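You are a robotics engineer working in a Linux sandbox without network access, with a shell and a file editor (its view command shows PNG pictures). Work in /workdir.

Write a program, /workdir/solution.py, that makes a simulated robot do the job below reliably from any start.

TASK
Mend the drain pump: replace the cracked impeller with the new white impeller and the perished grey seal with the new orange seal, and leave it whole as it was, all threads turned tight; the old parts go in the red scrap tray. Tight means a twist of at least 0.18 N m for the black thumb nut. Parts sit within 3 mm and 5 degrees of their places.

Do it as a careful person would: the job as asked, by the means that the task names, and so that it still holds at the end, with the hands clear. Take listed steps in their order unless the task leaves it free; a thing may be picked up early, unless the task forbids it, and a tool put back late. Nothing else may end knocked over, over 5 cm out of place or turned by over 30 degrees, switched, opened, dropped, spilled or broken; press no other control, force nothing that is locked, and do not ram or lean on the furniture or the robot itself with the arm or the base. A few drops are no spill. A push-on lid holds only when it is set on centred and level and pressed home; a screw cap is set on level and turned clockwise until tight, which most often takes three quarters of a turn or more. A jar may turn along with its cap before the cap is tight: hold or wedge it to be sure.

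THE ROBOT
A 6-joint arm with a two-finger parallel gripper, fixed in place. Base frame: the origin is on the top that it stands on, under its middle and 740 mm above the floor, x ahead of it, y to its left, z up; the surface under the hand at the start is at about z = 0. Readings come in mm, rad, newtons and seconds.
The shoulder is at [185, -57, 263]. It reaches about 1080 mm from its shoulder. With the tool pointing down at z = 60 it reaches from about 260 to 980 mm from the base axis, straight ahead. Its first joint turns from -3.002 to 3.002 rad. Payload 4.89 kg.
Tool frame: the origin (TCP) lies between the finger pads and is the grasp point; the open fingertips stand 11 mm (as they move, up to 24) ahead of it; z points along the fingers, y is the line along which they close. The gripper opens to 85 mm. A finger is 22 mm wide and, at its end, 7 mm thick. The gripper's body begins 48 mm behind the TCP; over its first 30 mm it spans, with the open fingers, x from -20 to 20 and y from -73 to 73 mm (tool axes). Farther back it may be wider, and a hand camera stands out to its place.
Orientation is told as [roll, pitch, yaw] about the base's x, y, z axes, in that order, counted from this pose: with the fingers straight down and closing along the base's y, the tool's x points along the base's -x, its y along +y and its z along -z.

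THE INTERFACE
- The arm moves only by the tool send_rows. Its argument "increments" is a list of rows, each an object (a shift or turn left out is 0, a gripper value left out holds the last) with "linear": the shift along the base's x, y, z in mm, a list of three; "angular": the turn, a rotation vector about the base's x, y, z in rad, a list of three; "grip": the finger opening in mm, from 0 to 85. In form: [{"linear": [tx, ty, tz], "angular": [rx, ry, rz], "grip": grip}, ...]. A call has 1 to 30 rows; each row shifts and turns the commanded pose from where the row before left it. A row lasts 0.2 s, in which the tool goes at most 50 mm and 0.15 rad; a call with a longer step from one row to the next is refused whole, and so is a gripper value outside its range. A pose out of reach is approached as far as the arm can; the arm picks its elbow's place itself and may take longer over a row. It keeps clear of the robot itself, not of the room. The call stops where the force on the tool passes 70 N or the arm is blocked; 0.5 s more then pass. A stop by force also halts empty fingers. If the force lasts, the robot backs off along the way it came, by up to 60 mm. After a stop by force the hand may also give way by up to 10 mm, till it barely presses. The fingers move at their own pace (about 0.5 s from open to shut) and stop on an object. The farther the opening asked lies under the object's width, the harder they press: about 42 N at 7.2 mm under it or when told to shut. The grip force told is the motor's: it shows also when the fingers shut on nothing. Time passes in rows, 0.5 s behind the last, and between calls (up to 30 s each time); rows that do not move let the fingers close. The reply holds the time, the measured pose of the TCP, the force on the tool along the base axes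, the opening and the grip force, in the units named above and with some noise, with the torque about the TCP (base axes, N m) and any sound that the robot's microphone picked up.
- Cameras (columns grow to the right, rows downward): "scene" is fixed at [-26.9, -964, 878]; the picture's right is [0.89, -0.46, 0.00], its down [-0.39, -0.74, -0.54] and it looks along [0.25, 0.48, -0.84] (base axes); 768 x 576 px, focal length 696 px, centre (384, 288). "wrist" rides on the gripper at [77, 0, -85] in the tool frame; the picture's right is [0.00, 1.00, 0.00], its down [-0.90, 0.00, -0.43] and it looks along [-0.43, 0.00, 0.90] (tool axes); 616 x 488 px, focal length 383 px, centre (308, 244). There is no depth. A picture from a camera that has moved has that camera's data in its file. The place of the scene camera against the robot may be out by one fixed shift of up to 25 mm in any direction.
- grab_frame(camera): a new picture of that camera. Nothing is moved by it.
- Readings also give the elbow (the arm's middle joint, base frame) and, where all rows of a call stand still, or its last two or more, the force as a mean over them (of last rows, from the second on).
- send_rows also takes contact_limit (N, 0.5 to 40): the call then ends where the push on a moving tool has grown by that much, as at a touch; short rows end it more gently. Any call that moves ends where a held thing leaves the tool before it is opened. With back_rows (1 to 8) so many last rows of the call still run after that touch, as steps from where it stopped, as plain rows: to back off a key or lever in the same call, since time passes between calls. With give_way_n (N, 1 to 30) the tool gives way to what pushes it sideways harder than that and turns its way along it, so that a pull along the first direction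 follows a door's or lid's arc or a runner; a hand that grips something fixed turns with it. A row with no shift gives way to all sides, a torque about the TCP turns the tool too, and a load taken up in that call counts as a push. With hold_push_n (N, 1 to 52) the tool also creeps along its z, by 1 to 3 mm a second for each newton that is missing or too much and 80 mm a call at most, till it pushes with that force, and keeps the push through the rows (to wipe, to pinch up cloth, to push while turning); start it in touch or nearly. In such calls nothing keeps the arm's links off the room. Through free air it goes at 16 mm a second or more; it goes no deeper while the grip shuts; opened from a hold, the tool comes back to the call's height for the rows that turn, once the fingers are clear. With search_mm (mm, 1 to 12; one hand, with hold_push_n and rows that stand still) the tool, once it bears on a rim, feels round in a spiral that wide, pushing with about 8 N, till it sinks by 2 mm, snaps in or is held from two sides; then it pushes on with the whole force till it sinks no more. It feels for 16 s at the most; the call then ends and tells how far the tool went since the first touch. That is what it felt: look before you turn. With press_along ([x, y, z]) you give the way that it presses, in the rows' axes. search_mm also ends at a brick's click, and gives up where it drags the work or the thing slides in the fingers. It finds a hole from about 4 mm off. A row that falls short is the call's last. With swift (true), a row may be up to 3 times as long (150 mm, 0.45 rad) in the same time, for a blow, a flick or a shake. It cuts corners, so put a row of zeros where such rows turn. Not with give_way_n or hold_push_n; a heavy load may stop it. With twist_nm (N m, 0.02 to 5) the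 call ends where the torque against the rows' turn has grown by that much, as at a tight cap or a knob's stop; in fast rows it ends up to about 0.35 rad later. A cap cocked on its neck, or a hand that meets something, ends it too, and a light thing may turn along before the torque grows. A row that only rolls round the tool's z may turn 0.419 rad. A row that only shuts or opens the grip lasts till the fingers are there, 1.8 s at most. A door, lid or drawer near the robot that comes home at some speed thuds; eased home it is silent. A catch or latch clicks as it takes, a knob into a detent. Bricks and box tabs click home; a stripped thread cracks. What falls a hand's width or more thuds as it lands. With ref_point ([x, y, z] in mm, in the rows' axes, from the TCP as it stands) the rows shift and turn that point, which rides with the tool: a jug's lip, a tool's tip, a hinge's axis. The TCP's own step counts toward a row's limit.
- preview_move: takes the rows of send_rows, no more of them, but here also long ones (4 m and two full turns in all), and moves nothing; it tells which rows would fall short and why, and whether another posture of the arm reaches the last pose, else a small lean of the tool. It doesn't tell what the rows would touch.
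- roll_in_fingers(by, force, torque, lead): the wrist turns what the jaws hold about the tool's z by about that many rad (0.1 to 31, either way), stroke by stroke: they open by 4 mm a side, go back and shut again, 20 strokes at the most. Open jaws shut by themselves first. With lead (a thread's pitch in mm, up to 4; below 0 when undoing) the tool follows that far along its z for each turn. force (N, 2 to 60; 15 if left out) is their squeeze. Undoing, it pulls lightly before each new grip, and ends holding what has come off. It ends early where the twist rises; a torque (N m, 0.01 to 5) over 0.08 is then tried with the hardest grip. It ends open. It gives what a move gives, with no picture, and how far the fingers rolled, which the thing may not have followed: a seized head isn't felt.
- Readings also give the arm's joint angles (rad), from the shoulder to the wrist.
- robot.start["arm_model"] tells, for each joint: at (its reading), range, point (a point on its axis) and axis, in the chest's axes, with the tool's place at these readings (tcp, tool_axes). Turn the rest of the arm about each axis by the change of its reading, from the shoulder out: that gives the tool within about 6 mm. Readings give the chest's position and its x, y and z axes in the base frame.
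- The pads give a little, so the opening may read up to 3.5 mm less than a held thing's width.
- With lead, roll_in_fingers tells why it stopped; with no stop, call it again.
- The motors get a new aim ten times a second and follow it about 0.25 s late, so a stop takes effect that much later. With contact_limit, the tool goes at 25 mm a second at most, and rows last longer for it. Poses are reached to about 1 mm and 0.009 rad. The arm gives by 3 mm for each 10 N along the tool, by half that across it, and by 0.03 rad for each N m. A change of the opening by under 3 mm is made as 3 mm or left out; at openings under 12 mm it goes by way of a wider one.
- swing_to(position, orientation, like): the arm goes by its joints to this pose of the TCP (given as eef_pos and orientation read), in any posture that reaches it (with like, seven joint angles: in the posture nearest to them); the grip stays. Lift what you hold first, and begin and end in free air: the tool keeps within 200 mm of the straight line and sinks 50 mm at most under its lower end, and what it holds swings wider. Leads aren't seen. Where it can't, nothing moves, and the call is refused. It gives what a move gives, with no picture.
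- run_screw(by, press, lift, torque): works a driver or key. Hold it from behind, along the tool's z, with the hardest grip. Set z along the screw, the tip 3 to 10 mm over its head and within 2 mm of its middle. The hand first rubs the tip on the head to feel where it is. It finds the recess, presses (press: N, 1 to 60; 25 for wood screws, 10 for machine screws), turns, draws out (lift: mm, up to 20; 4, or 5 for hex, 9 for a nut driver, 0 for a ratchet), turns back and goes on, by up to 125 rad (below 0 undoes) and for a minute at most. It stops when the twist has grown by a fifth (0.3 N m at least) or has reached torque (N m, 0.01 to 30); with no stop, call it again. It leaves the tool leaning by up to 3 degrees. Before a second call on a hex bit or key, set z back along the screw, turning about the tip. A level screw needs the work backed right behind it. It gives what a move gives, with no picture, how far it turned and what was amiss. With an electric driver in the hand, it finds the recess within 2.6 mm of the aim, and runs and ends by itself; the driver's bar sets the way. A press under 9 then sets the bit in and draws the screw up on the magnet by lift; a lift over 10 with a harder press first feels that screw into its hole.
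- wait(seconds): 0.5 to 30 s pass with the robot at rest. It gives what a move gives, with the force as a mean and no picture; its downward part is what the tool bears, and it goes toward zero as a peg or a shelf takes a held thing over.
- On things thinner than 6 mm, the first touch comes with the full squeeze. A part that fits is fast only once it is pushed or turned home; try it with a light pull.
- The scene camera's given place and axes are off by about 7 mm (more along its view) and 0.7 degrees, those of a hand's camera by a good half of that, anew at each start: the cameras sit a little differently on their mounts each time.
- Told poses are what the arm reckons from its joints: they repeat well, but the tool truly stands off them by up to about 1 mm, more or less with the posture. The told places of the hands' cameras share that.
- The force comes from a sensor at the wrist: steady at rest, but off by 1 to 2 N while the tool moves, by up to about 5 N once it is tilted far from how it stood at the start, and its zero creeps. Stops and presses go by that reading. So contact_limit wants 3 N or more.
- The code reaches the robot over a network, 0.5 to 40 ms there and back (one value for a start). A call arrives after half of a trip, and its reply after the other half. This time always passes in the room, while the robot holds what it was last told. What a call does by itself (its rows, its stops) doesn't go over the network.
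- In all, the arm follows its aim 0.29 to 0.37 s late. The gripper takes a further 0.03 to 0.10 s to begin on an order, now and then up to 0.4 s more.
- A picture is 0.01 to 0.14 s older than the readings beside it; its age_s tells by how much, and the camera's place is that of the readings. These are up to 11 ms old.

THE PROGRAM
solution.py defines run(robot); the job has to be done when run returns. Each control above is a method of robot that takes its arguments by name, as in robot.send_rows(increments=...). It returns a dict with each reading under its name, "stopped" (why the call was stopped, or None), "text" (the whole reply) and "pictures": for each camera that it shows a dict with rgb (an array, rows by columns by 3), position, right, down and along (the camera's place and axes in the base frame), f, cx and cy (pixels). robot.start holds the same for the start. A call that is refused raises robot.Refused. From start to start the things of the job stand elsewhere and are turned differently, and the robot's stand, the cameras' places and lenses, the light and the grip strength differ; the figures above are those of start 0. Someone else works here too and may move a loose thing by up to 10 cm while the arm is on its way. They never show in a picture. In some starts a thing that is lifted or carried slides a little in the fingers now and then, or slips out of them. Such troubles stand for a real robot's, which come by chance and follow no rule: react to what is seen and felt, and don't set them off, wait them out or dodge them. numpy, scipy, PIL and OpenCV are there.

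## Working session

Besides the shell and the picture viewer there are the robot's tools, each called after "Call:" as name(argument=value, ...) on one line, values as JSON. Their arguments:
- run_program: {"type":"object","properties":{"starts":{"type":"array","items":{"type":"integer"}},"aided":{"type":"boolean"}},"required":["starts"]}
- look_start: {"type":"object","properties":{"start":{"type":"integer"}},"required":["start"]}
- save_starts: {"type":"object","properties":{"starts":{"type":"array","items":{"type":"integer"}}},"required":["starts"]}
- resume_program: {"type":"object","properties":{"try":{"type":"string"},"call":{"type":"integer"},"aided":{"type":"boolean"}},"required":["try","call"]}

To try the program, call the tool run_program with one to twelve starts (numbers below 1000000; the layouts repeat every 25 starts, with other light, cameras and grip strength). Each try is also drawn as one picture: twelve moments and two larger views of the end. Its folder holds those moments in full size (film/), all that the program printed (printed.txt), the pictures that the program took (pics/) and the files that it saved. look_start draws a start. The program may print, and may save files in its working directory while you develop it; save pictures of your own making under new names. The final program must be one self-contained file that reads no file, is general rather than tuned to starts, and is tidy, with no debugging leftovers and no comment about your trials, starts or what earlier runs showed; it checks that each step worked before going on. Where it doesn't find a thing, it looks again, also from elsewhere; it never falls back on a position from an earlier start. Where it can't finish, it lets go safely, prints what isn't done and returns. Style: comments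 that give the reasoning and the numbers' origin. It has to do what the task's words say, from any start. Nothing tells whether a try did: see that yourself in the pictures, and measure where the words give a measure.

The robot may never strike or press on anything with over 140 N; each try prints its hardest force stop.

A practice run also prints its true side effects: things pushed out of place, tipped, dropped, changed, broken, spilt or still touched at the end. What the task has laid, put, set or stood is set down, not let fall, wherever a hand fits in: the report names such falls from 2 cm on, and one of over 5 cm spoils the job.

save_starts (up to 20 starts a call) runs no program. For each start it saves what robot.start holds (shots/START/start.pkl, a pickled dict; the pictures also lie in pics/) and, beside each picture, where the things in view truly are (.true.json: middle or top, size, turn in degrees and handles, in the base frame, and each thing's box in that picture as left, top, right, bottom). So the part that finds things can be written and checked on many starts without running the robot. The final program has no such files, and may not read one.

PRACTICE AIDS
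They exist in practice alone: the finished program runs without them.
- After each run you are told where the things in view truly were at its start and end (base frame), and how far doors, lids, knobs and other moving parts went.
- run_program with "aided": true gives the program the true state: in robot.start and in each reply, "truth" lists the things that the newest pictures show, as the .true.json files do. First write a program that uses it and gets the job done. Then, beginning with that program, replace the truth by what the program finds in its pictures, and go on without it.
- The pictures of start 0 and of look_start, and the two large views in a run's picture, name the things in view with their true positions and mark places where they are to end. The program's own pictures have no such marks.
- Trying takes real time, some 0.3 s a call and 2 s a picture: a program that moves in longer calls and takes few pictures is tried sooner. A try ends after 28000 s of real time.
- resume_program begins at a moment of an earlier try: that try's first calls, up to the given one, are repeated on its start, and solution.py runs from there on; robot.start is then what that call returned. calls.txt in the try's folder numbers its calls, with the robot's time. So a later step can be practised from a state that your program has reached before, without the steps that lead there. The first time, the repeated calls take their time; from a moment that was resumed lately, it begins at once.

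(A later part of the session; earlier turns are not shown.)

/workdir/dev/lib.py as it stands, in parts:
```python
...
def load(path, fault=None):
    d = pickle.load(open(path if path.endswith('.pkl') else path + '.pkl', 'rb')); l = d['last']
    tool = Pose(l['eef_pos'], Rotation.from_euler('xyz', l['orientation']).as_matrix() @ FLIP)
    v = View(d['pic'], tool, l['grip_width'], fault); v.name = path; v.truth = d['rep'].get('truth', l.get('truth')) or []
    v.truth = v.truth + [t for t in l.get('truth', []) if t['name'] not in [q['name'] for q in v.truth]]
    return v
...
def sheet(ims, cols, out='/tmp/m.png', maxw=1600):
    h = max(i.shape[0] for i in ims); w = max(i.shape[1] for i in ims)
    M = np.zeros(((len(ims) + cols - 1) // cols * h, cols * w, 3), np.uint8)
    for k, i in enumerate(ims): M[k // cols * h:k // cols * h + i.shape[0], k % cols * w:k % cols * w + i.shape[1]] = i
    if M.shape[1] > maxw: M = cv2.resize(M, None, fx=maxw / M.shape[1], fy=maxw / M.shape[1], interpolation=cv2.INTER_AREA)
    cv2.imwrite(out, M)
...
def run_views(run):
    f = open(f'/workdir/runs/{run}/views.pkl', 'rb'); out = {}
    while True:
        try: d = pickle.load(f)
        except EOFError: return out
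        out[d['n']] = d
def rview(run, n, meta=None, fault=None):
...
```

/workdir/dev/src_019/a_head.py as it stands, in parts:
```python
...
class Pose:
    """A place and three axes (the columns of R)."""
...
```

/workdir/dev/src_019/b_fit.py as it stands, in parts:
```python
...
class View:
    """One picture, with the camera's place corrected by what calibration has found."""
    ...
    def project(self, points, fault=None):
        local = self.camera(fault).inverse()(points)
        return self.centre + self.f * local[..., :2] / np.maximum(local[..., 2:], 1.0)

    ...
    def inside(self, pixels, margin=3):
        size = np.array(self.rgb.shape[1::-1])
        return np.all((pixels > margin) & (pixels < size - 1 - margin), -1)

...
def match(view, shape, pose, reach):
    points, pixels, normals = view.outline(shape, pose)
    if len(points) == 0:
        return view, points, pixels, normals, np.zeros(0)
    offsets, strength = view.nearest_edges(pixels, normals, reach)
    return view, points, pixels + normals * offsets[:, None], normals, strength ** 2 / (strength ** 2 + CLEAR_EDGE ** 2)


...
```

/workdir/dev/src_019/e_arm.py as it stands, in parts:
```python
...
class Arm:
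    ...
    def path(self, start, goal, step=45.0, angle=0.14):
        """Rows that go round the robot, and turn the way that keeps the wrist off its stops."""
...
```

Call:
run_program(starts=[16,17,18,19,20,21,22,23,24], aided=true)

```text
start 16: the program ran to its end; ended at 438 s after 246 calls; force stops 0; side effects: wp seal old was dropped, not set down; wp impeller old was dropped, not set down; picture: runs/020_start16/film.png
truly, at the start (base frame, mm): pump motor middle [550.0, -291.0, 70.0], turned -45.0 degrees; new orange seal middle [423.0, -89.0, 15.0], turned -151.0 degrees; grey pump chamber middle [540.0, -300.0, 110.0], turned -45.0 degrees; new white impeller middle [450.0, -405.0, 21.0], turned 30.0 degrees; black thumb nut middle [511.0, -253.0, 126.0], turned -45.0 degrees; black thumb nut middle [588.0, -329.0, 126.0], turned -45.0 degrees; cracked impeller middle [550.0, -291.0, 100.0], turned -45.0 degrees; tray top [586.0, -503.0, 13.0], turned -46.0 degrees; drain pump leaflet middle [630.0, -69.0, 133.0], turned -47.0 degrees; pump repair board middle [477.0, -317.0, 5.0], turned -46.0 degrees; red scrap tray middle [586.0, -503.0, 23.0], turned -46.0 degrees
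truly, at the end (base frame, mm): pump motor middle [550.0, -291.0, 70.0], turned -45.0 degrees; new orange seal middle [572.0, -487.0, 28.0], turned -38.0 degrees; grey pump chamber middle [324.0, -406.0, 42.0], turned 159.0 degrees; new white impeller middle [582.0, -552.0, 26.0], turned -99.0 degrees; black thumb nut middle [561.0, -148.0, 12.0], turned 48.0 degrees; black thumb nut middle [650.0, -254.0, 14.0], turned -130.0 degrees; cracked impeller middle [661.0, -410.0, 21.0], turned 17.0 degrees; perished grey seal middle [538.0, -467.0, 35.0], turned 84.0 degrees; tray top [586.0, -503.0, 13.0], turned -46.0 degrees; red scrap tray middle [586.0, -503.0, 23.0], turned -46.0 degrees; pump repair board middle [477.0, -317.0, 5.0], turned -46.0 degrees
DROP first thumb nut near 0.9 [ 663. -290.] call 65
DROP second thumb nut near 0.6 [ 571. -227.] call 120
DROP chamber ground 0.6 [ 306. -475.] call 141
DROP cracked impeller ground 0.3 [ 670. -407.] call 162
DROP perished seal tray 0.6 [ 595. -494.] call 196
DROP new seal tray 0.3 [ 650. -523.] call 217
DROP new impeller tray 0.9 [ 521. -506.] call 238
t 438 wall 1058 cpu 5 calls 246

start 17: the program ran to its end; ended at 410 s after 250 calls; force stops 0; side effects: wp impeller old was dropped, not set down; wp seal old was dropped, not set down; picture: runs/020_start17/film.png
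truly, at the start (base frame, mm): pump motor middle [346.0, -428.0, 70.0], turned -115.0 degrees; new orange seal middle [419.0, -228.0, 15.0], turned 43.0 degrees; grey pump chamber middle [334.0, -423.0, 110.0], turned -115.0 degrees; new white impeller middle [319.0, -199.0, 21.0], turned 173.0 degrees; black thumb nut middle [369.0, -379.0, 126.0], turned -115.0 degrees; black thumb nut middle [323.0, -477.0, 126.0], turned -115.0 degrees; tray top [297.0, -689.0, 13.0], turned -85.0 degrees; red scrap tray middle [297.0, -689.0, 23.0], turned -85.0 degrees
truly, at the end (base frame, mm): pump motor middle [346.0, -428.0, 70.0], turned -115.0 degrees; new orange seal middle [293.0, -635.0, 33.0], turned -31.0 degrees; grey pump chamber middle [106.0, -403.0, 35.0], turned 59.0 degrees; new white impeller middle [364.0, -224.0, 21.0], turned -165.0 degrees; black thumb nut middle [238.0, -352.0, 18.0], turned -100.0 degrees; black thumb nut middle [394.0, -508.0, 18.0], turned -86.0 degrees; cracked impeller middle [254.0, -640.0, 25.0], turned -56.0 degrees; perished grey seal middle [393.0, -624.0, 15.0], turned 4.0 degrees; tray top [297.0, -689.0, 13.0], turned -85.0 degrees; drain pump leaflet middle [595.0, -424.0, 133.0], turned -85.0 degrees; pump repair board middle [329.0, -476.0, 5.0], turned -85.0 degrees
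DROP first thumb nut near 0.0 [ 394. -507.] call 68
DROP second thumb nut ground 0.0 [ 238. -352.] call 124
DROP chamber ground 0.9 [  98. -480.] call 145
DROP cracked impeller tray 0.0 [ 255. -639.] call 166
DROP perished seal ground 0.3 [ 414. -616.] call 200
DROP new seal tray 0.3 [ 318. -719.] call 221
DROP new impeller ground 0.0 [ 362. -224.] call 242
t 410 wall 982 cpu 6 calls 250

start 18: the program ran to its end; ended at 440 s after 256 calls; force stops 0; side effects: wp impeller old was dropped, not set down; wp seal old was dropped, not set down; picture: runs/020_start18/film.png
truly, at the start (base frame, mm): pump motor middle [325.0, -405.0, 70.0], turned -106.0 degrees; new orange seal middle [410.0, -201.0, 15.0], turned 89.0 degrees; grey pump chamber middle [312.0, -401.0, 110.0], turned -106.0 degrees; new white impeller middle [296.0, -192.0, 21.0], turned 110.0 degrees; black thumb nut middle [341.0, -353.0, 126.0], turned -106.0 degrees; black thumb nut middle [310.0, -457.0, 126.0], turned -106.0 degrees; tray top [275.0, -672.0, 13.0], turned -86.0 degrees; drain pump leaflet middle [575.0, -409.0, 133.0], turned -86.0 degrees; pump repair board middle [310.0, -458.0, 5.0], turned -86.0 degrees
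truly, at the end (base frame, mm): pump motor middle [325.0, -405.0, 70.0], turned -106.0 degrees; new orange seal middle [306.0, -553.0, 15.0], turned 37.0 degrees; grey pump chamber middle [132.0, -465.0, 35.0], turned 80.0 degrees; new white impeller middle [318.0, -243.0, 21.0], turned 97.0 degrees; black thumb nut middle [161.0, -365.0, 23.0], turned 2.0 degrees; black thumb nut middle [217.0, -410.0, 18.0], turned -171.0 degrees; cracked impeller middle [196.0, -332.0, 21.0], turned -24.0 degrees; perished grey seal middle [295.0, -305.0, 24.0], turned -173.0 degrees; tray top [275.0, -672.0, 13.0], turned -86.0 degrees; drain pump leaflet middle [575.0, -409.0, 133.0], turned -86.0 degrees; pump repair board middle [310.0, -458.0, 5.0], turned -86.0 degrees
DROP first thumb nut near 0.3 [ 222. -466.] call 67
DROP second thumb nut near 0.6 [ 234. -410.] call 130
DROP chamber ground 0.3 [  77. -457.] call 151
DROP cracked impeller ground 0.6 [ 209. -337.] call 172
DROP perished seal pump 0.0 [ 338. -387.] call 206
DROP new seal tray 0.9 [ 309. -655.] call 227
DROP new impeller ground 0.9 [ 341. -241.] call 248
t 440 wall 1096 cpu 5 calls 256

start 19: the program ran to its end; ended at 426 s after 246 calls; force stops 0; side effects: wp seal old was dropped, not set down; wp impeller old was dropped, not set down; picture: runs/020_start19/film.png
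truly, at the start (base frame, mm): pump motor middle [322.0, -537.0, 70.0], turned -64.0 degrees; new orange seal middle [403.0, -336.0, 15.0], turned -66.0 degrees; grey pump chamber middle [310.0, -543.0, 110.0], turned -64.0 degrees; new white impeller middle [211.0, -377.0, 21.0], turned 148.0 degrees; black thumb nut middle [298.0, -489.0, 126.0], turned -64.0 degrees; black thumb nut middle [346.0, -586.0, 126.0], turned -64.0 degrees; tray top [275.0, -747.0, 13.0], turned -86.0 degrees; pump repair board middle [311.0, -534.0, 5.0], turned -86.0 degrees
truly, at the end (base frame, mm): pump motor middle [322.0, -537.0, 70.0], turned -64.0 degrees; new orange seal middle [166.0, -614.0, 15.0], turned -68.0 degrees; grey pump chamber middle [2.0, -371.0, 35.0], turned 46.0 degrees; new white impeller middle [243.0, -382.0, 21.0], turned -102.0 degrees; black thumb nut middle [361.0, -423.0, 18.0], turned -160.0 degrees; black thumb nut middle [322.0, -364.0, 18.0], turned -30.0 degrees; cracked impeller middle [402.0, -681.0, 21.0], turned -13.0 degrees; perished grey seal middle [288.0, -280.0, 15.0], turned -56.0 degrees; tray top [275.0, -747.0, 13.0], turned -86.0 degrees; pump repair board middle [311.0, -534.0, 5.0], turned -86.0 degrees; drain pump leaflet middle [577.0, -444.0, 133.0], turned -86.0 degrees; red scrap tray middle [275.0, -747.0, 23.0], turned -86.0 degrees
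DROP first thumb nut ground 0.0 [ 327. -377.] call 66
DROP second thumb nut near 0.0 [ 362. -422.] call 120
DROP chamber ground 0.9 [  75. -481.] call 141
DROP cracked impeller ground 0.0 [ 403. -681.] call 162
DROP perished seal ground 0.6 [ 311. -309.] call 196
DROP new seal ground 0.0 [ 183. -617.] call 217
DROP new impeller ground 0.6 [ 259. -385.] call 238
t 426 wall 1015 cpu 6 calls 246

start 20: the program ran to its end; ended at 590 s after 359 calls; force stops 0; side effects: wp seal old on the floor; wp nut1 on the floor; wp impeller old was dropped, not set down; wp seal old was dropped, not set down; picture: runs/020_start20/film.png
truly, at the start (base frame, mm): pump motor middle [294.0, -434.0, 70.0], turned -72.0 degrees; new orange seal middle [306.0, -228.0, 15.0], turned 84.0 degrees; grey pump chamber middle [281.0, -438.0, 110.0], turned -72.0 degrees; new white impeller middle [145.0, -518.0, 21.0], turned 17.0 degrees; black thumb nut middle [277.0, -382.0, 126.0], turned -72.0 degrees; black thumb nut middle [310.0, -485.0, 126.0], turned -72.0 degrees; tray top [242.0, -628.0, 13.0], turned 9.0 degrees; drain pump leaflet middle [547.0, -398.0, 133.0], turned -86.0 degrees
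truly, at the end (base frame, mm): pump motor middle [294.0, -433.0, 70.0], turned -72.0 degrees; new orange seal middle [162.0, -411.0, 15.0], turned 16.0 degrees; grey pump chamber middle [209.0, -514.0, 37.0], turned -35.0 degrees; new white impeller middle [211.0, -478.0, 21.0], turned 15.0 degrees; black thumb nut middle [152.0, -308.0, 23.0], turned 165.0 degrees; cracked impeller middle [289.0, -643.0, 25.0], turned -138.0 degrees; tray top [245.0, -629.0, 13.0], turned 8.0 degrees
DROP first thumb nut ground 0.9 [ 158. -362.] call 68
DROP second thumb nut ground 0.6 [  90. -422.] call 126
DROP chamber ground 0.3 [  54. -598.] call 147
DROP cracked impeller tray 0.3 [ 289. -637.] call 168
DROP perished seal pump 0.3 [ 298. -408.] call 202
DROP new seal pump 0.9 [ 271. -419.] call 223
trouble new impeller the new impeller can't be seen well from close by
t 590 wall 1308 cpu 16 calls 359

start 21: the program ran to its end; ended at 429 s after 261 calls; force stops 0; side effects: wp seal old was dropped, not set down; wp impeller old was dropped, not set down; picture: runs/020_start21/film.png
truly, at the start (base frame, mm): pump motor middle [325.0, -413.0, 70.0], turned -94.0 degrees; new orange seal middle [338.0, -198.0, 15.0], turned 42.0 degrees; grey pump chamber middle [312.0, -412.0, 110.0], turned -94.0 degrees; new white impeller middle [155.0, -445.0, 21.0], turned 16.0 degrees; black thumb nut middle [329.0, -359.0, 126.0], turned -94.0 degrees; black thumb nut middle [322.0, -467.0, 126.0], turned -94.0 degrees; tray top [255.0, -664.0, 13.0], turned -86.0 degrees
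truly, at the end (base frame, mm): pump motor middle [325.0, -413.0, 70.0], turned -94.0 degrees; new orange seal middle [367.0, -572.0, 15.0], turned -115.0 degrees; grey pump chamber middle [51.0, -384.0, 35.0], turned 53.0 degrees; new white impeller middle [359.0, -257.0, 21.0], turned 127.0 degrees; black thumb nut middle [434.0, -354.0, 18.0], turned 79.0 degrees; black thumb nut middle [252.0, -392.0, 18.0], turned 174.0 degrees; cracked impeller middle [464.0, -496.0, 13.0], turned -152.0 degrees; perished grey seal middle [227.0, -299.0, 15.0], turned -131.0 degrees; tray top [255.0, -664.0, 13.0], turned -86.0 degrees; drain pump leaflet middle [572.0, -425.0, 133.0], turned -84.0 degrees; pump repair board middle [292.0, -451.0, 5.0], turned -86.0 degrees
DROP first thumb nut near 0.9 [ 238. -422.] call 70
DROP second thumb nut near 0.6 [ 411. -361.] call 135
DROP chamber ground 0.3 [  54. -340.] call 156
DROP cracked impeller pump 0.6 [ 329. -394.] call 177
DROP perished seal ground 0.6 [ 206. -328.] call 211
DROP new seal ground 0.3 [ 374. -592.] call 232
DROP new impeller ground 0.3 [ 366. -252.] call 253
t 429 wall 1034 cpu 5 calls 261

start 22: the program ran to its end; ended at 412 s after 249 calls; force stops 0; side effects: wp seal old was dropped, not set down; wp impeller old was dropped, not set down; picture: runs/020_start22/film.png
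truly, at the start (base frame, mm): pump motor middle [352.0, -441.0, 70.0], turned -137.0 degrees; new orange seal middle [342.0, -235.0, 15.0], turned 11.0 degrees; grey pump chamber middle [343.0, -431.0, 110.0], turned -137.0 degrees; new white impeller middle [202.0, -406.0, 21.0], turned 112.0 degrees; black thumb nut middle [391.0, -404.0, 126.0], turned -137.0 degrees; black thumb nut middle [313.0, -478.0, 126.0], turned -137.0 degrees; tray top [301.0, -668.0, 13.0], turned -85.0 degrees; red scrap tray middle [301.0, -668.0, 23.0], turned -85.0 degrees
truly, at the end (base frame, mm): pump motor middle [352.0, -441.0, 70.0], turned -137.0 degrees; new orange seal middle [320.0, -254.0, 15.0], turned 128.0 degrees; grey pump chamber middle [77.0, -415.0, 40.0], turned -158.0 degrees; new white impeller middle [435.0, -524.0, 21.0], turned -77.0 degrees; black thumb nut middle [379.0, -299.0, 18.0], turned -64.0 degrees; black thumb nut middle [223.0, -305.0, 23.0], turned -165.0 degrees; cracked impeller middle [454.0, -592.0, 21.0], turned -159.0 degrees; perished grey seal middle [387.0, -530.0, 15.0], turned -66.0 degrees; tray top [301.0, -668.0, 13.0], turned -85.0 degrees; pump repair board middle [331.0, -455.0, 5.0], turned -85.0 degrees; drain pump leaflet middle [609.0, -371.0, 133.0], turned -86.0 degrees; red scrap tray middle [301.0, -668.0, 23.0], turned -85.0 degrees
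DROP first thumb nut ground 0.3 [ 240. -333.] call 68
DROP second thumb nut ground 0.9 [ 408. -289.] call 124
DROP chamber ground 0.3 [ 104. -509.] call 145
DROP cracked impeller ground 0.6 [ 440. -597.] call 166
DROP perished seal pump 0.0 [ 363. -475.] call 199
DROP new seal ground 0.3 [ 316. -265.] call 220
DROP new impeller ground 0.0 [ 436. -529.] call 241
t 412 wall 985 cpu 6 calls 249

start 23: the program ran to its end; ended at 412 s after 249 calls; force stops 0; side effects: wp impeller old was dropped, not set down; wp seal old was dropped, not set down; picture: runs/020_start23/film.png
truly, at the start (base frame, mm): pump motor middle [262.0, -445.0, 70.0], turned -98.0 degrees; new orange seal middle [359.0, -282.0, 15.0], turned -151.0 degrees; grey pump chamber middle [249.0, -443.0, 110.0], turned -98.0 degrees; new white impeller middle [306.0, -154.0, 21.0], turned -22.0 degrees; black thumb nut middle [269.0, -392.0, 126.0], turned -98.0 degrees; black thumb nut middle [255.0, -499.0, 126.0], turned -98.0 degrees; tray top [192.0, -641.0, 13.0], turned -93.0 degrees; drain pump leaflet middle [541.0, -468.0, 133.0], turned -97.0 degrees; pump repair board middle [254.0, -435.0, 5.0], turned -93.0 degrees
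truly, at the end (base frame, mm): pump motor middle [262.0, -445.0, 70.0], turned -98.0 degrees; new orange seal middle [257.0, -289.0, 15.0], turned -165.0 degrees; grey pump chamber middle [-12.0, -722.0, 28.0], turned 164.0 degrees; new white impeller middle [192.0, -650.0, 26.0], turned 77.0 degrees; black thumb nut middle [430.0, -474.0, 9.0], turned -113.0 degrees; black thumb nut middle [196.0, -355.0, 18.0], turned 78.0 degrees; cracked impeller middle [218.0, -628.0, 25.0], turned -14.0 degrees; perished grey seal middle [172.0, -505.0, 24.0], turned 50.0 degrees; tray top [192.0, -641.0, 13.0], turned -93.0 degrees; red scrap tray middle [192.0, -641.0, 23.0], turned -93.0 degrees; pump repair board middle [254.0, -435.0, 5.0], turned -93.0 degrees; drain pump leaflet middle [541.0, -468.0, 133.0], turned -97.0 degrees
DROP first thumb nut near 0.3 [ 203. -424.] call 66
DROP second thumb nut near 0.6 [ 331. -451.] call 123
DROP chamber ground 0.0 [  22. -405.] call 144
DROP cracked impeller tray 0.6 [ 220. -634.] call 165
DROP perished seal pump 0.3 [ 230. -487.] call 199
DROP new seal ground 0.0 [ 254. -281.] call 220
DROP new impeller tray 0.0 [ 231. -679.] call 241
t 412 wall 1031 cpu 6 calls 249

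start 24: the program ran to its end; ended at 441 s after 250 calls; force stops 0; side effects: wp seal on the floor; wp impeller old was dropped, not set down; wp seal old was dropped, not set down; picture: runs/020_start24/film.png
truly, at the start (base frame, mm): pump motor middle [289.0, -543.0, 70.0], turned -82.0 degrees; new orange seal middle [408.0, -333.0, 15.0], turned 26.0 degrees; grey pump chamber middle [276.0, -545.0, 110.0], turned -82.0 degrees; new white impeller middle [141.0, -550.0, 21.0], turned 120.0 degrees; black thumb nut middle [282.0, -490.0, 126.0], turned -82.0 degrees; black thumb nut middle [296.0, -597.0, 126.0], turned -82.0 degrees; tray top [205.0, -750.0, 13.0], turned -95.0 degrees; pump repair board middle [273.0, -545.0, 5.0], turned -95.0 degrees; red scrap tray middle [205.0, -750.0, 23.0], turned -95.0 degrees
truly, at the end (base frame, mm): pump motor middle [289.0, -543.0, 70.0], turned -82.0 degrees; grey pump chamber middle [235.0, -275.0, 44.0], turned -156.0 degrees; new white impeller middle [-34.0, -789.0, 13.0], turned -27.0 degrees; black thumb nut middle [151.0, -517.0, 18.0], turned -119.0 degrees; black thumb nut middle [353.0, -353.0, 18.0], turned -175.0 degrees; cracked impeller middle [171.0, -391.0, 21.0], turned -62.0 degrees; perished grey seal middle [382.0, -502.0, 15.0], turned -13.0 degrees; tray top [205.0, -750.0, 13.0], turned -95.0 degrees; red scrap tray middle [205.0, -750.0, 23.0], turned -95.0 degrees; pump repair board middle [273.0, -545.0, 5.0], turned -95.0 degrees
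DROP first thumb nut ground 0.9 [ 333. -388.] call 65
DROP second thumb nut near 0.3 [ 201. -520.] call 123
DROP chamber ground 0.3 [ 249. -308.] call 144
DROP cracked impeller ground 0.6 [ 177. -408.] call 165
DROP perished seal pump 0.9 [ 308. -544.] call 199
DROP new seal pump 0.9 [ 265. -537.] call 220
DROP new impeller tray 0.9 [ 161. -724.] call 242
t 441 wall 1055 cpu 5 calls 250
```

```bash
cd /workdir; cat > dev/t11.py <<'EOF'
exec(open('/workdir/dev/lib.py').read())
import re
names = {'first thumb nut': 'black thumb nut', 'second thumb nut': 'black thumb nut', 'chamber': 'grey pump chamber', 'cracked impeller': 'cracked impeller', 'perished seal': 'perished grey seal', 'new seal': 'new orange seal', 'new impeller': 'new white impeller'}
data = []
for run in sorted(glob.glob('/workdir/runs/020_*')):
    run = os.path.basename(run); meta = run_views(run); ns = sorted(meta)
    high = None
    for line in open(f'/workdir/runs/{run}/printed.txt'):
        m = re.match(r'DROP (.*) (\w+) ([\d.]+) \[ *(-?\d+)\. +(-?\d+)\.\] call (\d+)', line)
        if not m: continue
        n0 = int(m[6]); four = [n for n in ns if n > n0][:4]
        views = [rview(run, n, meta) for n in four]
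        truth = {}
        for v in views:
            for t in v.truth: truth.setdefault(t['name'], {})[tuple(t.get('centre', t.get('top')))] = t
        pics = []
        for v in views:
            pic = json.load(open(v.name + '.json')); pic['rgb'] = v.rgb.astype(np.uint8)
            pics.append((pic, (v.tool.p, v.tool.R), v.meta['opening'], v.fault, v.gains))
        hp = []
        cal = [n for n in ns if meta[n]['camera'] == 'wrist' and meta[n]['tool'][0][2] > 400 and n < 40][-4:]
        for n in cal:
            v = rview(run, n, meta); pic = json.load(open(v.name + '.json')); pic['rgb'] = v.rgb.astype(np.uint8)
            hp.append((pic, (v.tool.p, v.tool.R), v.meta['opening'], v.fault, v.gains))
        data.append(dict(run=run, part=m[1], kind=m[2], pitch=float(m[3]), xy=(int(m[4]), int(m[5])), pics=pics, high=hp if high is None else None, truth={k: list(v.values()) for k, v in truth.items()}))
        high = True
        print(len(data) - 1, run, m[1], m[2], m[3], (m[4], m[5]), [(t['centre'], t.get('tilt')) for t in data[-1]['truth'].get(names[m[1]], [])])
pickle.dump(data, open('/workdir/dev/drops.pkl', 'wb'))
EOF
python3 dev/t11.py; ls -la dev/drops.pkl
```

```text
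0 020_start16 first thumb nut near 0.9 ('663', '-290') [([512.0, -253.0, 126.0], 0), ([650.0, -254.0, 14.0], 90)]
1 020_start16 second thumb nut near 0.6 ('571', '-227') [([561.0, -148.0, 12.0], 50), ([650.0, -254.0, 14.0], 90)]
2 020_start16 chamber ground 0.6 ('306', '-475') [([324.0, -406.0, 42.0], 9)]
3 020_start16 cracked impeller ground 0.3 ('670', '-407') [([661.0, -410.0, 21.0], 0)]
4 020_start16 perished seal tray 0.6 ('595', '-494') [([539.0, -466.0, 35.0], 141)]
5 020_start16 new seal tray 0.3 ('650', '-523') [([572.0, -486.0, 28.0], 159)]
6 020_start16 new impeller tray 0.9 ('521', '-506') [([582.0, -552.0, 26.0], 121)]
7 020_start17 first thumb nut near 0.0 ('394', '-507') [([369.0, -379.0, 126.0], 0), ([394.0, -508.0, 18.0], 0)]
8 020_start17 second thumb nut ground 0.0 ('238', '-352') [([238.0, -352.0, 18.0], 0), ([394.0, -508.0, 18.0], 0)]
9 020_start17 chamber ground 0.9 ('98', '-480') [([106.0, -403.0, 35.0], 0)]
10 020_start17 cracked impeller tray 0.0 ('255', '-639') [([254.0, -640.0, 25.0], 0)]
11 020_start17 perished seal ground 0.3 ('414', '-616') [([393.0, -624.0, 15.0], 0)]
12 020_start17 new seal tray 0.3 ('318', '-719') [([293.0, -635.0, 33.0], 147)]
13 020_start17 new impeller ground 0.0 ('362', '-224') [([364.0, -224.0, 21.0], 0)]
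14 020_start18 first thumb nut near 0.3 ('222', '-466') [([341.0, -353.0, 126.0], 0), ([219.0, -410.0, 18.0], 180)]
15 020_start18 second thumb nut near 0.6 ('234', '-410') [([161.0, -365.0, 23.0], 90), ([217.0, -410.0, 18.0], 180)]
16 020_start18 chamber ground 0.3 ('77', '-457') [([132.0, -465.0, 35.0], 0)]
17 020_start18 cracked impeller ground 0.6 ('209', '-337') [([196.0, -332.0, 21.0], 0)]
18 020_start18 perished seal pump 0.0 ('338', '-387') [([295.0, -305.0, 24.0], 158)]
19 020_start18 new seal tray 0.9 ('309', '-655') [([306.0, -553.0, 15.0], 0)]
20 020_start18 new impeller ground 0.9 ('341', '-241') [([318.0, -243.0, 21.0], 0)]
21 020_start19 first thumb nut ground 0.0 ('327', '-377') [([298.0, -489.0, 126.0], 0), ([322.0, -364.0, 18.0], 0)]
22 020_start19 second thumb nut near 0.0 ('362', '-422') [([361.0, -423.0, 18.0], 0), ([322.0, -364.0, 18.0], 0)]
23 020_start19 chamber ground 0.9 ('75', '-481') [([2.0, -371.0, 35.0], 0)]
24 020_start19 cracked impeller ground 0.0 ('403', '-681') [([402.0, -681.0, 21.0], 0)]
25 020_start19 perished seal ground 0.6 ('311', '-309') [([288.0, -280.0, 15.0], 0)]
26 020_start19 new seal ground 0.0 ('183', '-617') [([166.0, -614.0, 15.0], 0)]
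27 020_start19 new impeller ground 0.6 ('259', '-385') [([243.0, -382.0, 21.0], 0)]
28 020_start20 first thumb nut ground 0.9 ('158', '-362') [([277.0, -382.0, 126.0], 0), ([152.0, -308.0, 23.0], 90)]
29 020_start20 second thumb nut ground 0.6 ('90', '-422') [([-680.0, -431.0, -726.0], 90), ([152.0, -308.0, 23.0], 90), ([-513.0, -136.0, -726.0], 90), ([-508.0, -128.0, -726.0], 90)]
30 020_start20 chamber ground 0.3 ('54', '-598') [([203.0, -515.0, 43.0], 149)]
31 020_start20 cracked impeller tray 0.3 ('289', '-637') [([289.0, -643.0, 25.0], 0)]
32 020_start20 perished seal pump 0.3 ('298', '-408') []
33 020_start20 new seal pump 0.9 ('271', '-419') [([162.0, -411.0, 15.0], 0)]
34 020_start21 first thumb nut near 0.9 ('238', '-422') [([329.0, -359.0, 126.0], 0), ([252.0, -392.0, 18.0], 0)]
35 020_start21 second thumb nut near 0.6 ('411', '-361') [([434.0, -354.0, 18.0], 0), ([252.0, -392.0, 18.0], 0)]
36 020_start21 chamber ground 0.3 ('54', '-340') [([51.0, -384.0, 35.0], 0)]
37 020_start21 cracked impeller pump 0.6 ('329', '-394') [([464.0, -496.0, 13.0], 127)]
38 020_start21 perished seal ground 0.6 ('206', '-328') [([227.0, -299.0, 15.0], 0)]
39 020_start21 new seal ground 0.3 ('374', '-592') [([367.0, -572.0, 15.0], 0)]
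40 020_start21 new impeller ground 0.3 ('366', '-252') [([359.0, -257.0, 21.0], 0)]
41 020_start22 first thumb nut ground 0.3 ('240', '-333') [([391.0, -404.0, 126.0], 0), ([223.0, -305.0, 23.0], 90)]
42 020_start22 second thumb nut ground 0.9 ('408', '-289') [([379.0, -299.0, 18.0], 0), ([223.0, -305.0, 23.0], 90)]
43 020_start22 chamber ground 0.3 ('104', '-509') [([77.0, -415.0, 40.0], 56)]
44 020_start22 cracked impeller ground 0.6 ('440', '-597') [([454.0, -592.0, 21.0], 0)]
45 020_start22 perished seal pump 0.0 ('363', '-475') [([387.0, -530.0, 15.0], 180)]
46 020_start22 new seal ground 0.3 ('316', '-265') [([320.0, -254.0, 15.0], 0)]
47 020_start22 new impeller ground 0.0 ('436', '-529') [([435.0, -524.0, 21.0], 0)]
48 020_start23 first thumb nut near 0.3 ('203', '-424') [([269.0, -392.0, 126.0], 0), ([196.0, -355.0, 18.0], 180)]
49 020_start23 second thumb nut near 0.6 ('331', '-451') [([430.0, -474.0, 9.0], 180), ([196.0, -355.0, 18.0], 180)]
50 020_start23 chamber ground 0.0 ('22', '-405') [([-12.0, -722.0, 28.0], 136)]
51 020_start23 cracked impeller tray 0.6 ('220', '-634') [([218.0, -628.0, 25.0], 0)]
52 020_start23 perished seal pump 0.3 ('230', '-487') [([172.0, -505.0, 24.0], 160)]
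53 020_start23 new seal ground 0.0 ('254', '-281') [([257.0, -289.0, 15.0], 0)]
54 020_start23 new impeller tray 0.0 ('231', '-679') [([192.0, -650.0, 26.0], 121)]
55 020_start24 first thumb nut ground 0.9 ('333', '-388') [([282.0, -490.0, 126.0], 0), ([353.0, -353.0, 18.0], 0)]
56 020_start24 second thumb nut near 0.3 ('201', '-520') [([151.0, -517.0, 18.0], 180), ([353.0, -353.0, 18.0], 0)]
57 020_start24 chamber ground 0.3 ('249', '-308') [([235.0, -275.0, 44.0], 0)]
58 020_start24 cracked impeller ground 0.6 ('177', '-408') [([171.0, -391.0, 21.0], 0)]
59 020_start24 perished seal pump 0.9 ('308', '-544') [([382.0, -502.0, 15.0], 0)]
60 020_start24 new seal pump 0.9 ('265', '-537') [([-1230.0, -366.0, -712.0], 90)]
61 020_start24 new impeller tray 0.9 ('161', '-724') [([-34.0, -789.0, 13.0], 121)]
-rw-r--r-- 1 agent agent 256378198 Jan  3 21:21 dev/drops.pkl
```

```bash
cd /workdir; cat >> dev/lib.py <<'EOF'
NAMES = {'first thumb nut': 'black thumb nut', 'second thumb nut': 'black thumb nut', 'chamber': 'grey pump chamber', 'cracked impeller': 'cracked impeller', 'perished seal': 'perished grey seal', 'new seal': 'new orange seal', 'new impeller': 'new white impeller'}
def dviews(pics): return [View(p, Pose(*t), o, f, g) for p, t, o, f, g in pics]
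def dtruth(d, data=None):
    ts = d['truth'].get(NAMES[d['part']], [])
    ts = [t for t in ts if t['centre'][2] < 120]
    if d['part'] == 'second thumb nut':
        first = dtruth(data[[id(q) for q in data].index(id(d)) - 1])
        ts = sorted(ts, key=lambda t: -np.linalg.norm(np.subtract(t['centre'], first['centre'])))
    return ts[0] if ts else None
EOF
cat > /tmp/a.py <<'EOF'
exec(open('/workdir/dev/lib.py').read())
data = pickle.load(open('/workdir/dev/drops.pkl', 'rb'))
ims = []
for i in (0, 1, 14, 15, 6, 37, 18, 4):
    d = data[i]; t = dtruth(d, data)
    for v in dviews(d['pics']):
        c = v.project(np.array(t['centre']))
        im = cv2.getRectSubPix((255 * (v.rgb / 255) ** 0.6).astype(np.uint8)[:, :, ::-1].copy(), (90, 90), tuple(map(float, c)))
        ims.append(cv2.resize(im, None, fx=2.2, fy=2.2, interpolation=cv2.INTER_CUBIC))
sheet(ims, 8)
EOF
python3 /tmp/a.py
```

```text
(no output)
```

View /tmp/m.png

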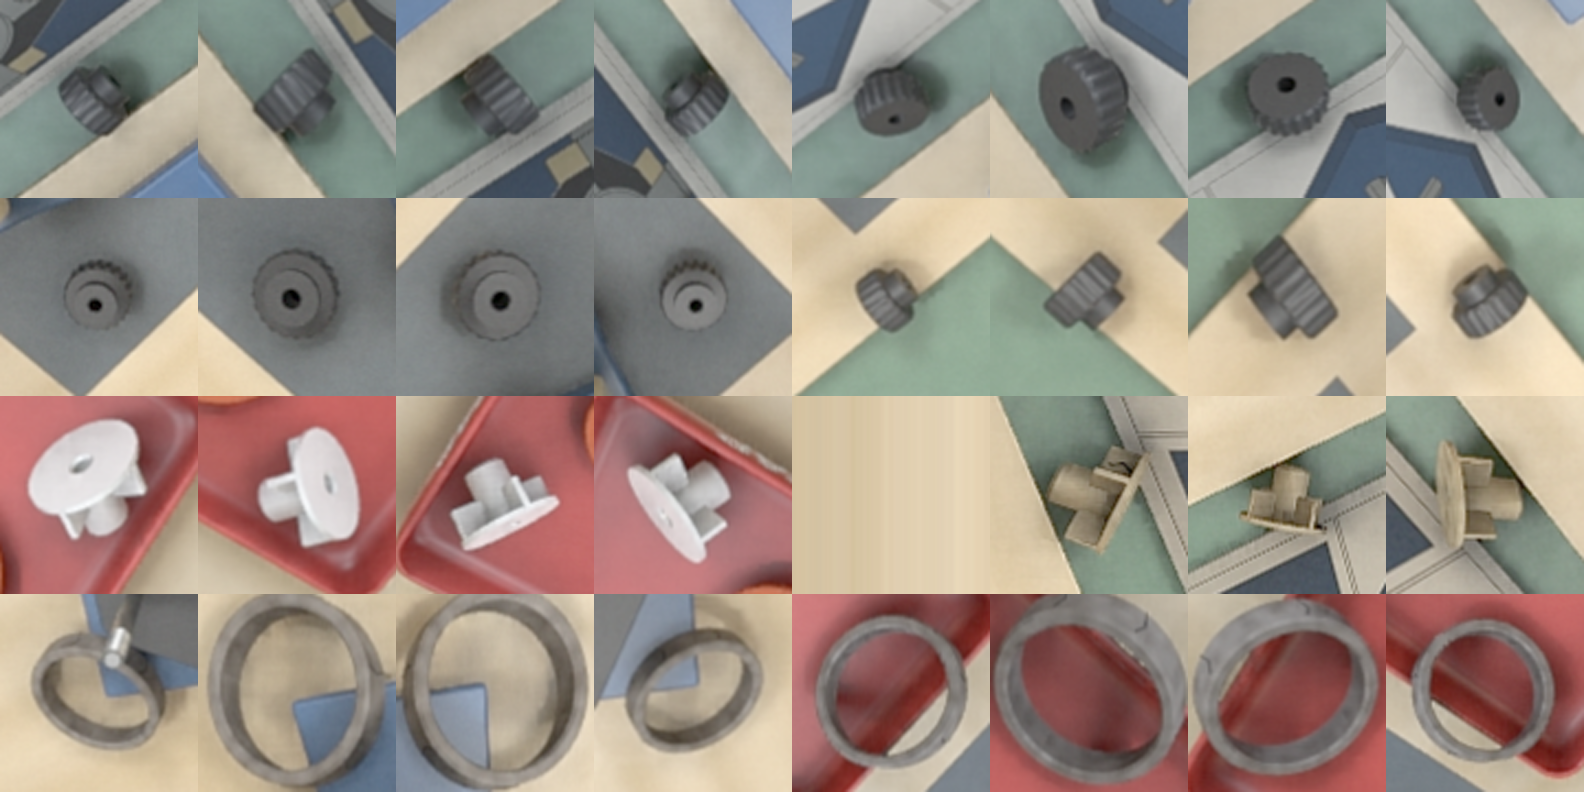

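```bash
cd /workdir; cat > /tmp/a.py <<'EOF'
exec(open('/workdir/dev/lib.py').read())
data = pickle.load(open('/workdir/dev/drops.pkl', 'rb'))
ims = []
for i in (11, 38, 13, 44, 26):
    d = data[i]
    if 'pump motor' not in d['truth']: continue
    t = d['truth']['pump motor'][0]
    for v in dviews(d['pics']):
        c = v.project(np.array(t['centre']))
        if not v.inside(c, 60): continue
        im = cv2.getRectSubPix((255 * (v.rgb / 255) ** 0.5).astype(np.uint8)[:, :, ::-1].copy(), (280, 280), tuple(map(float, c)))
        ims.append(cv2.resize(im, None, fx=1.8, fy=1.8, interpolation=cv2.INTER_CUBIC))
sheet(ims[:6], 3)
EOF
python3 /tmp/a.py
```

```text
(no output)
```

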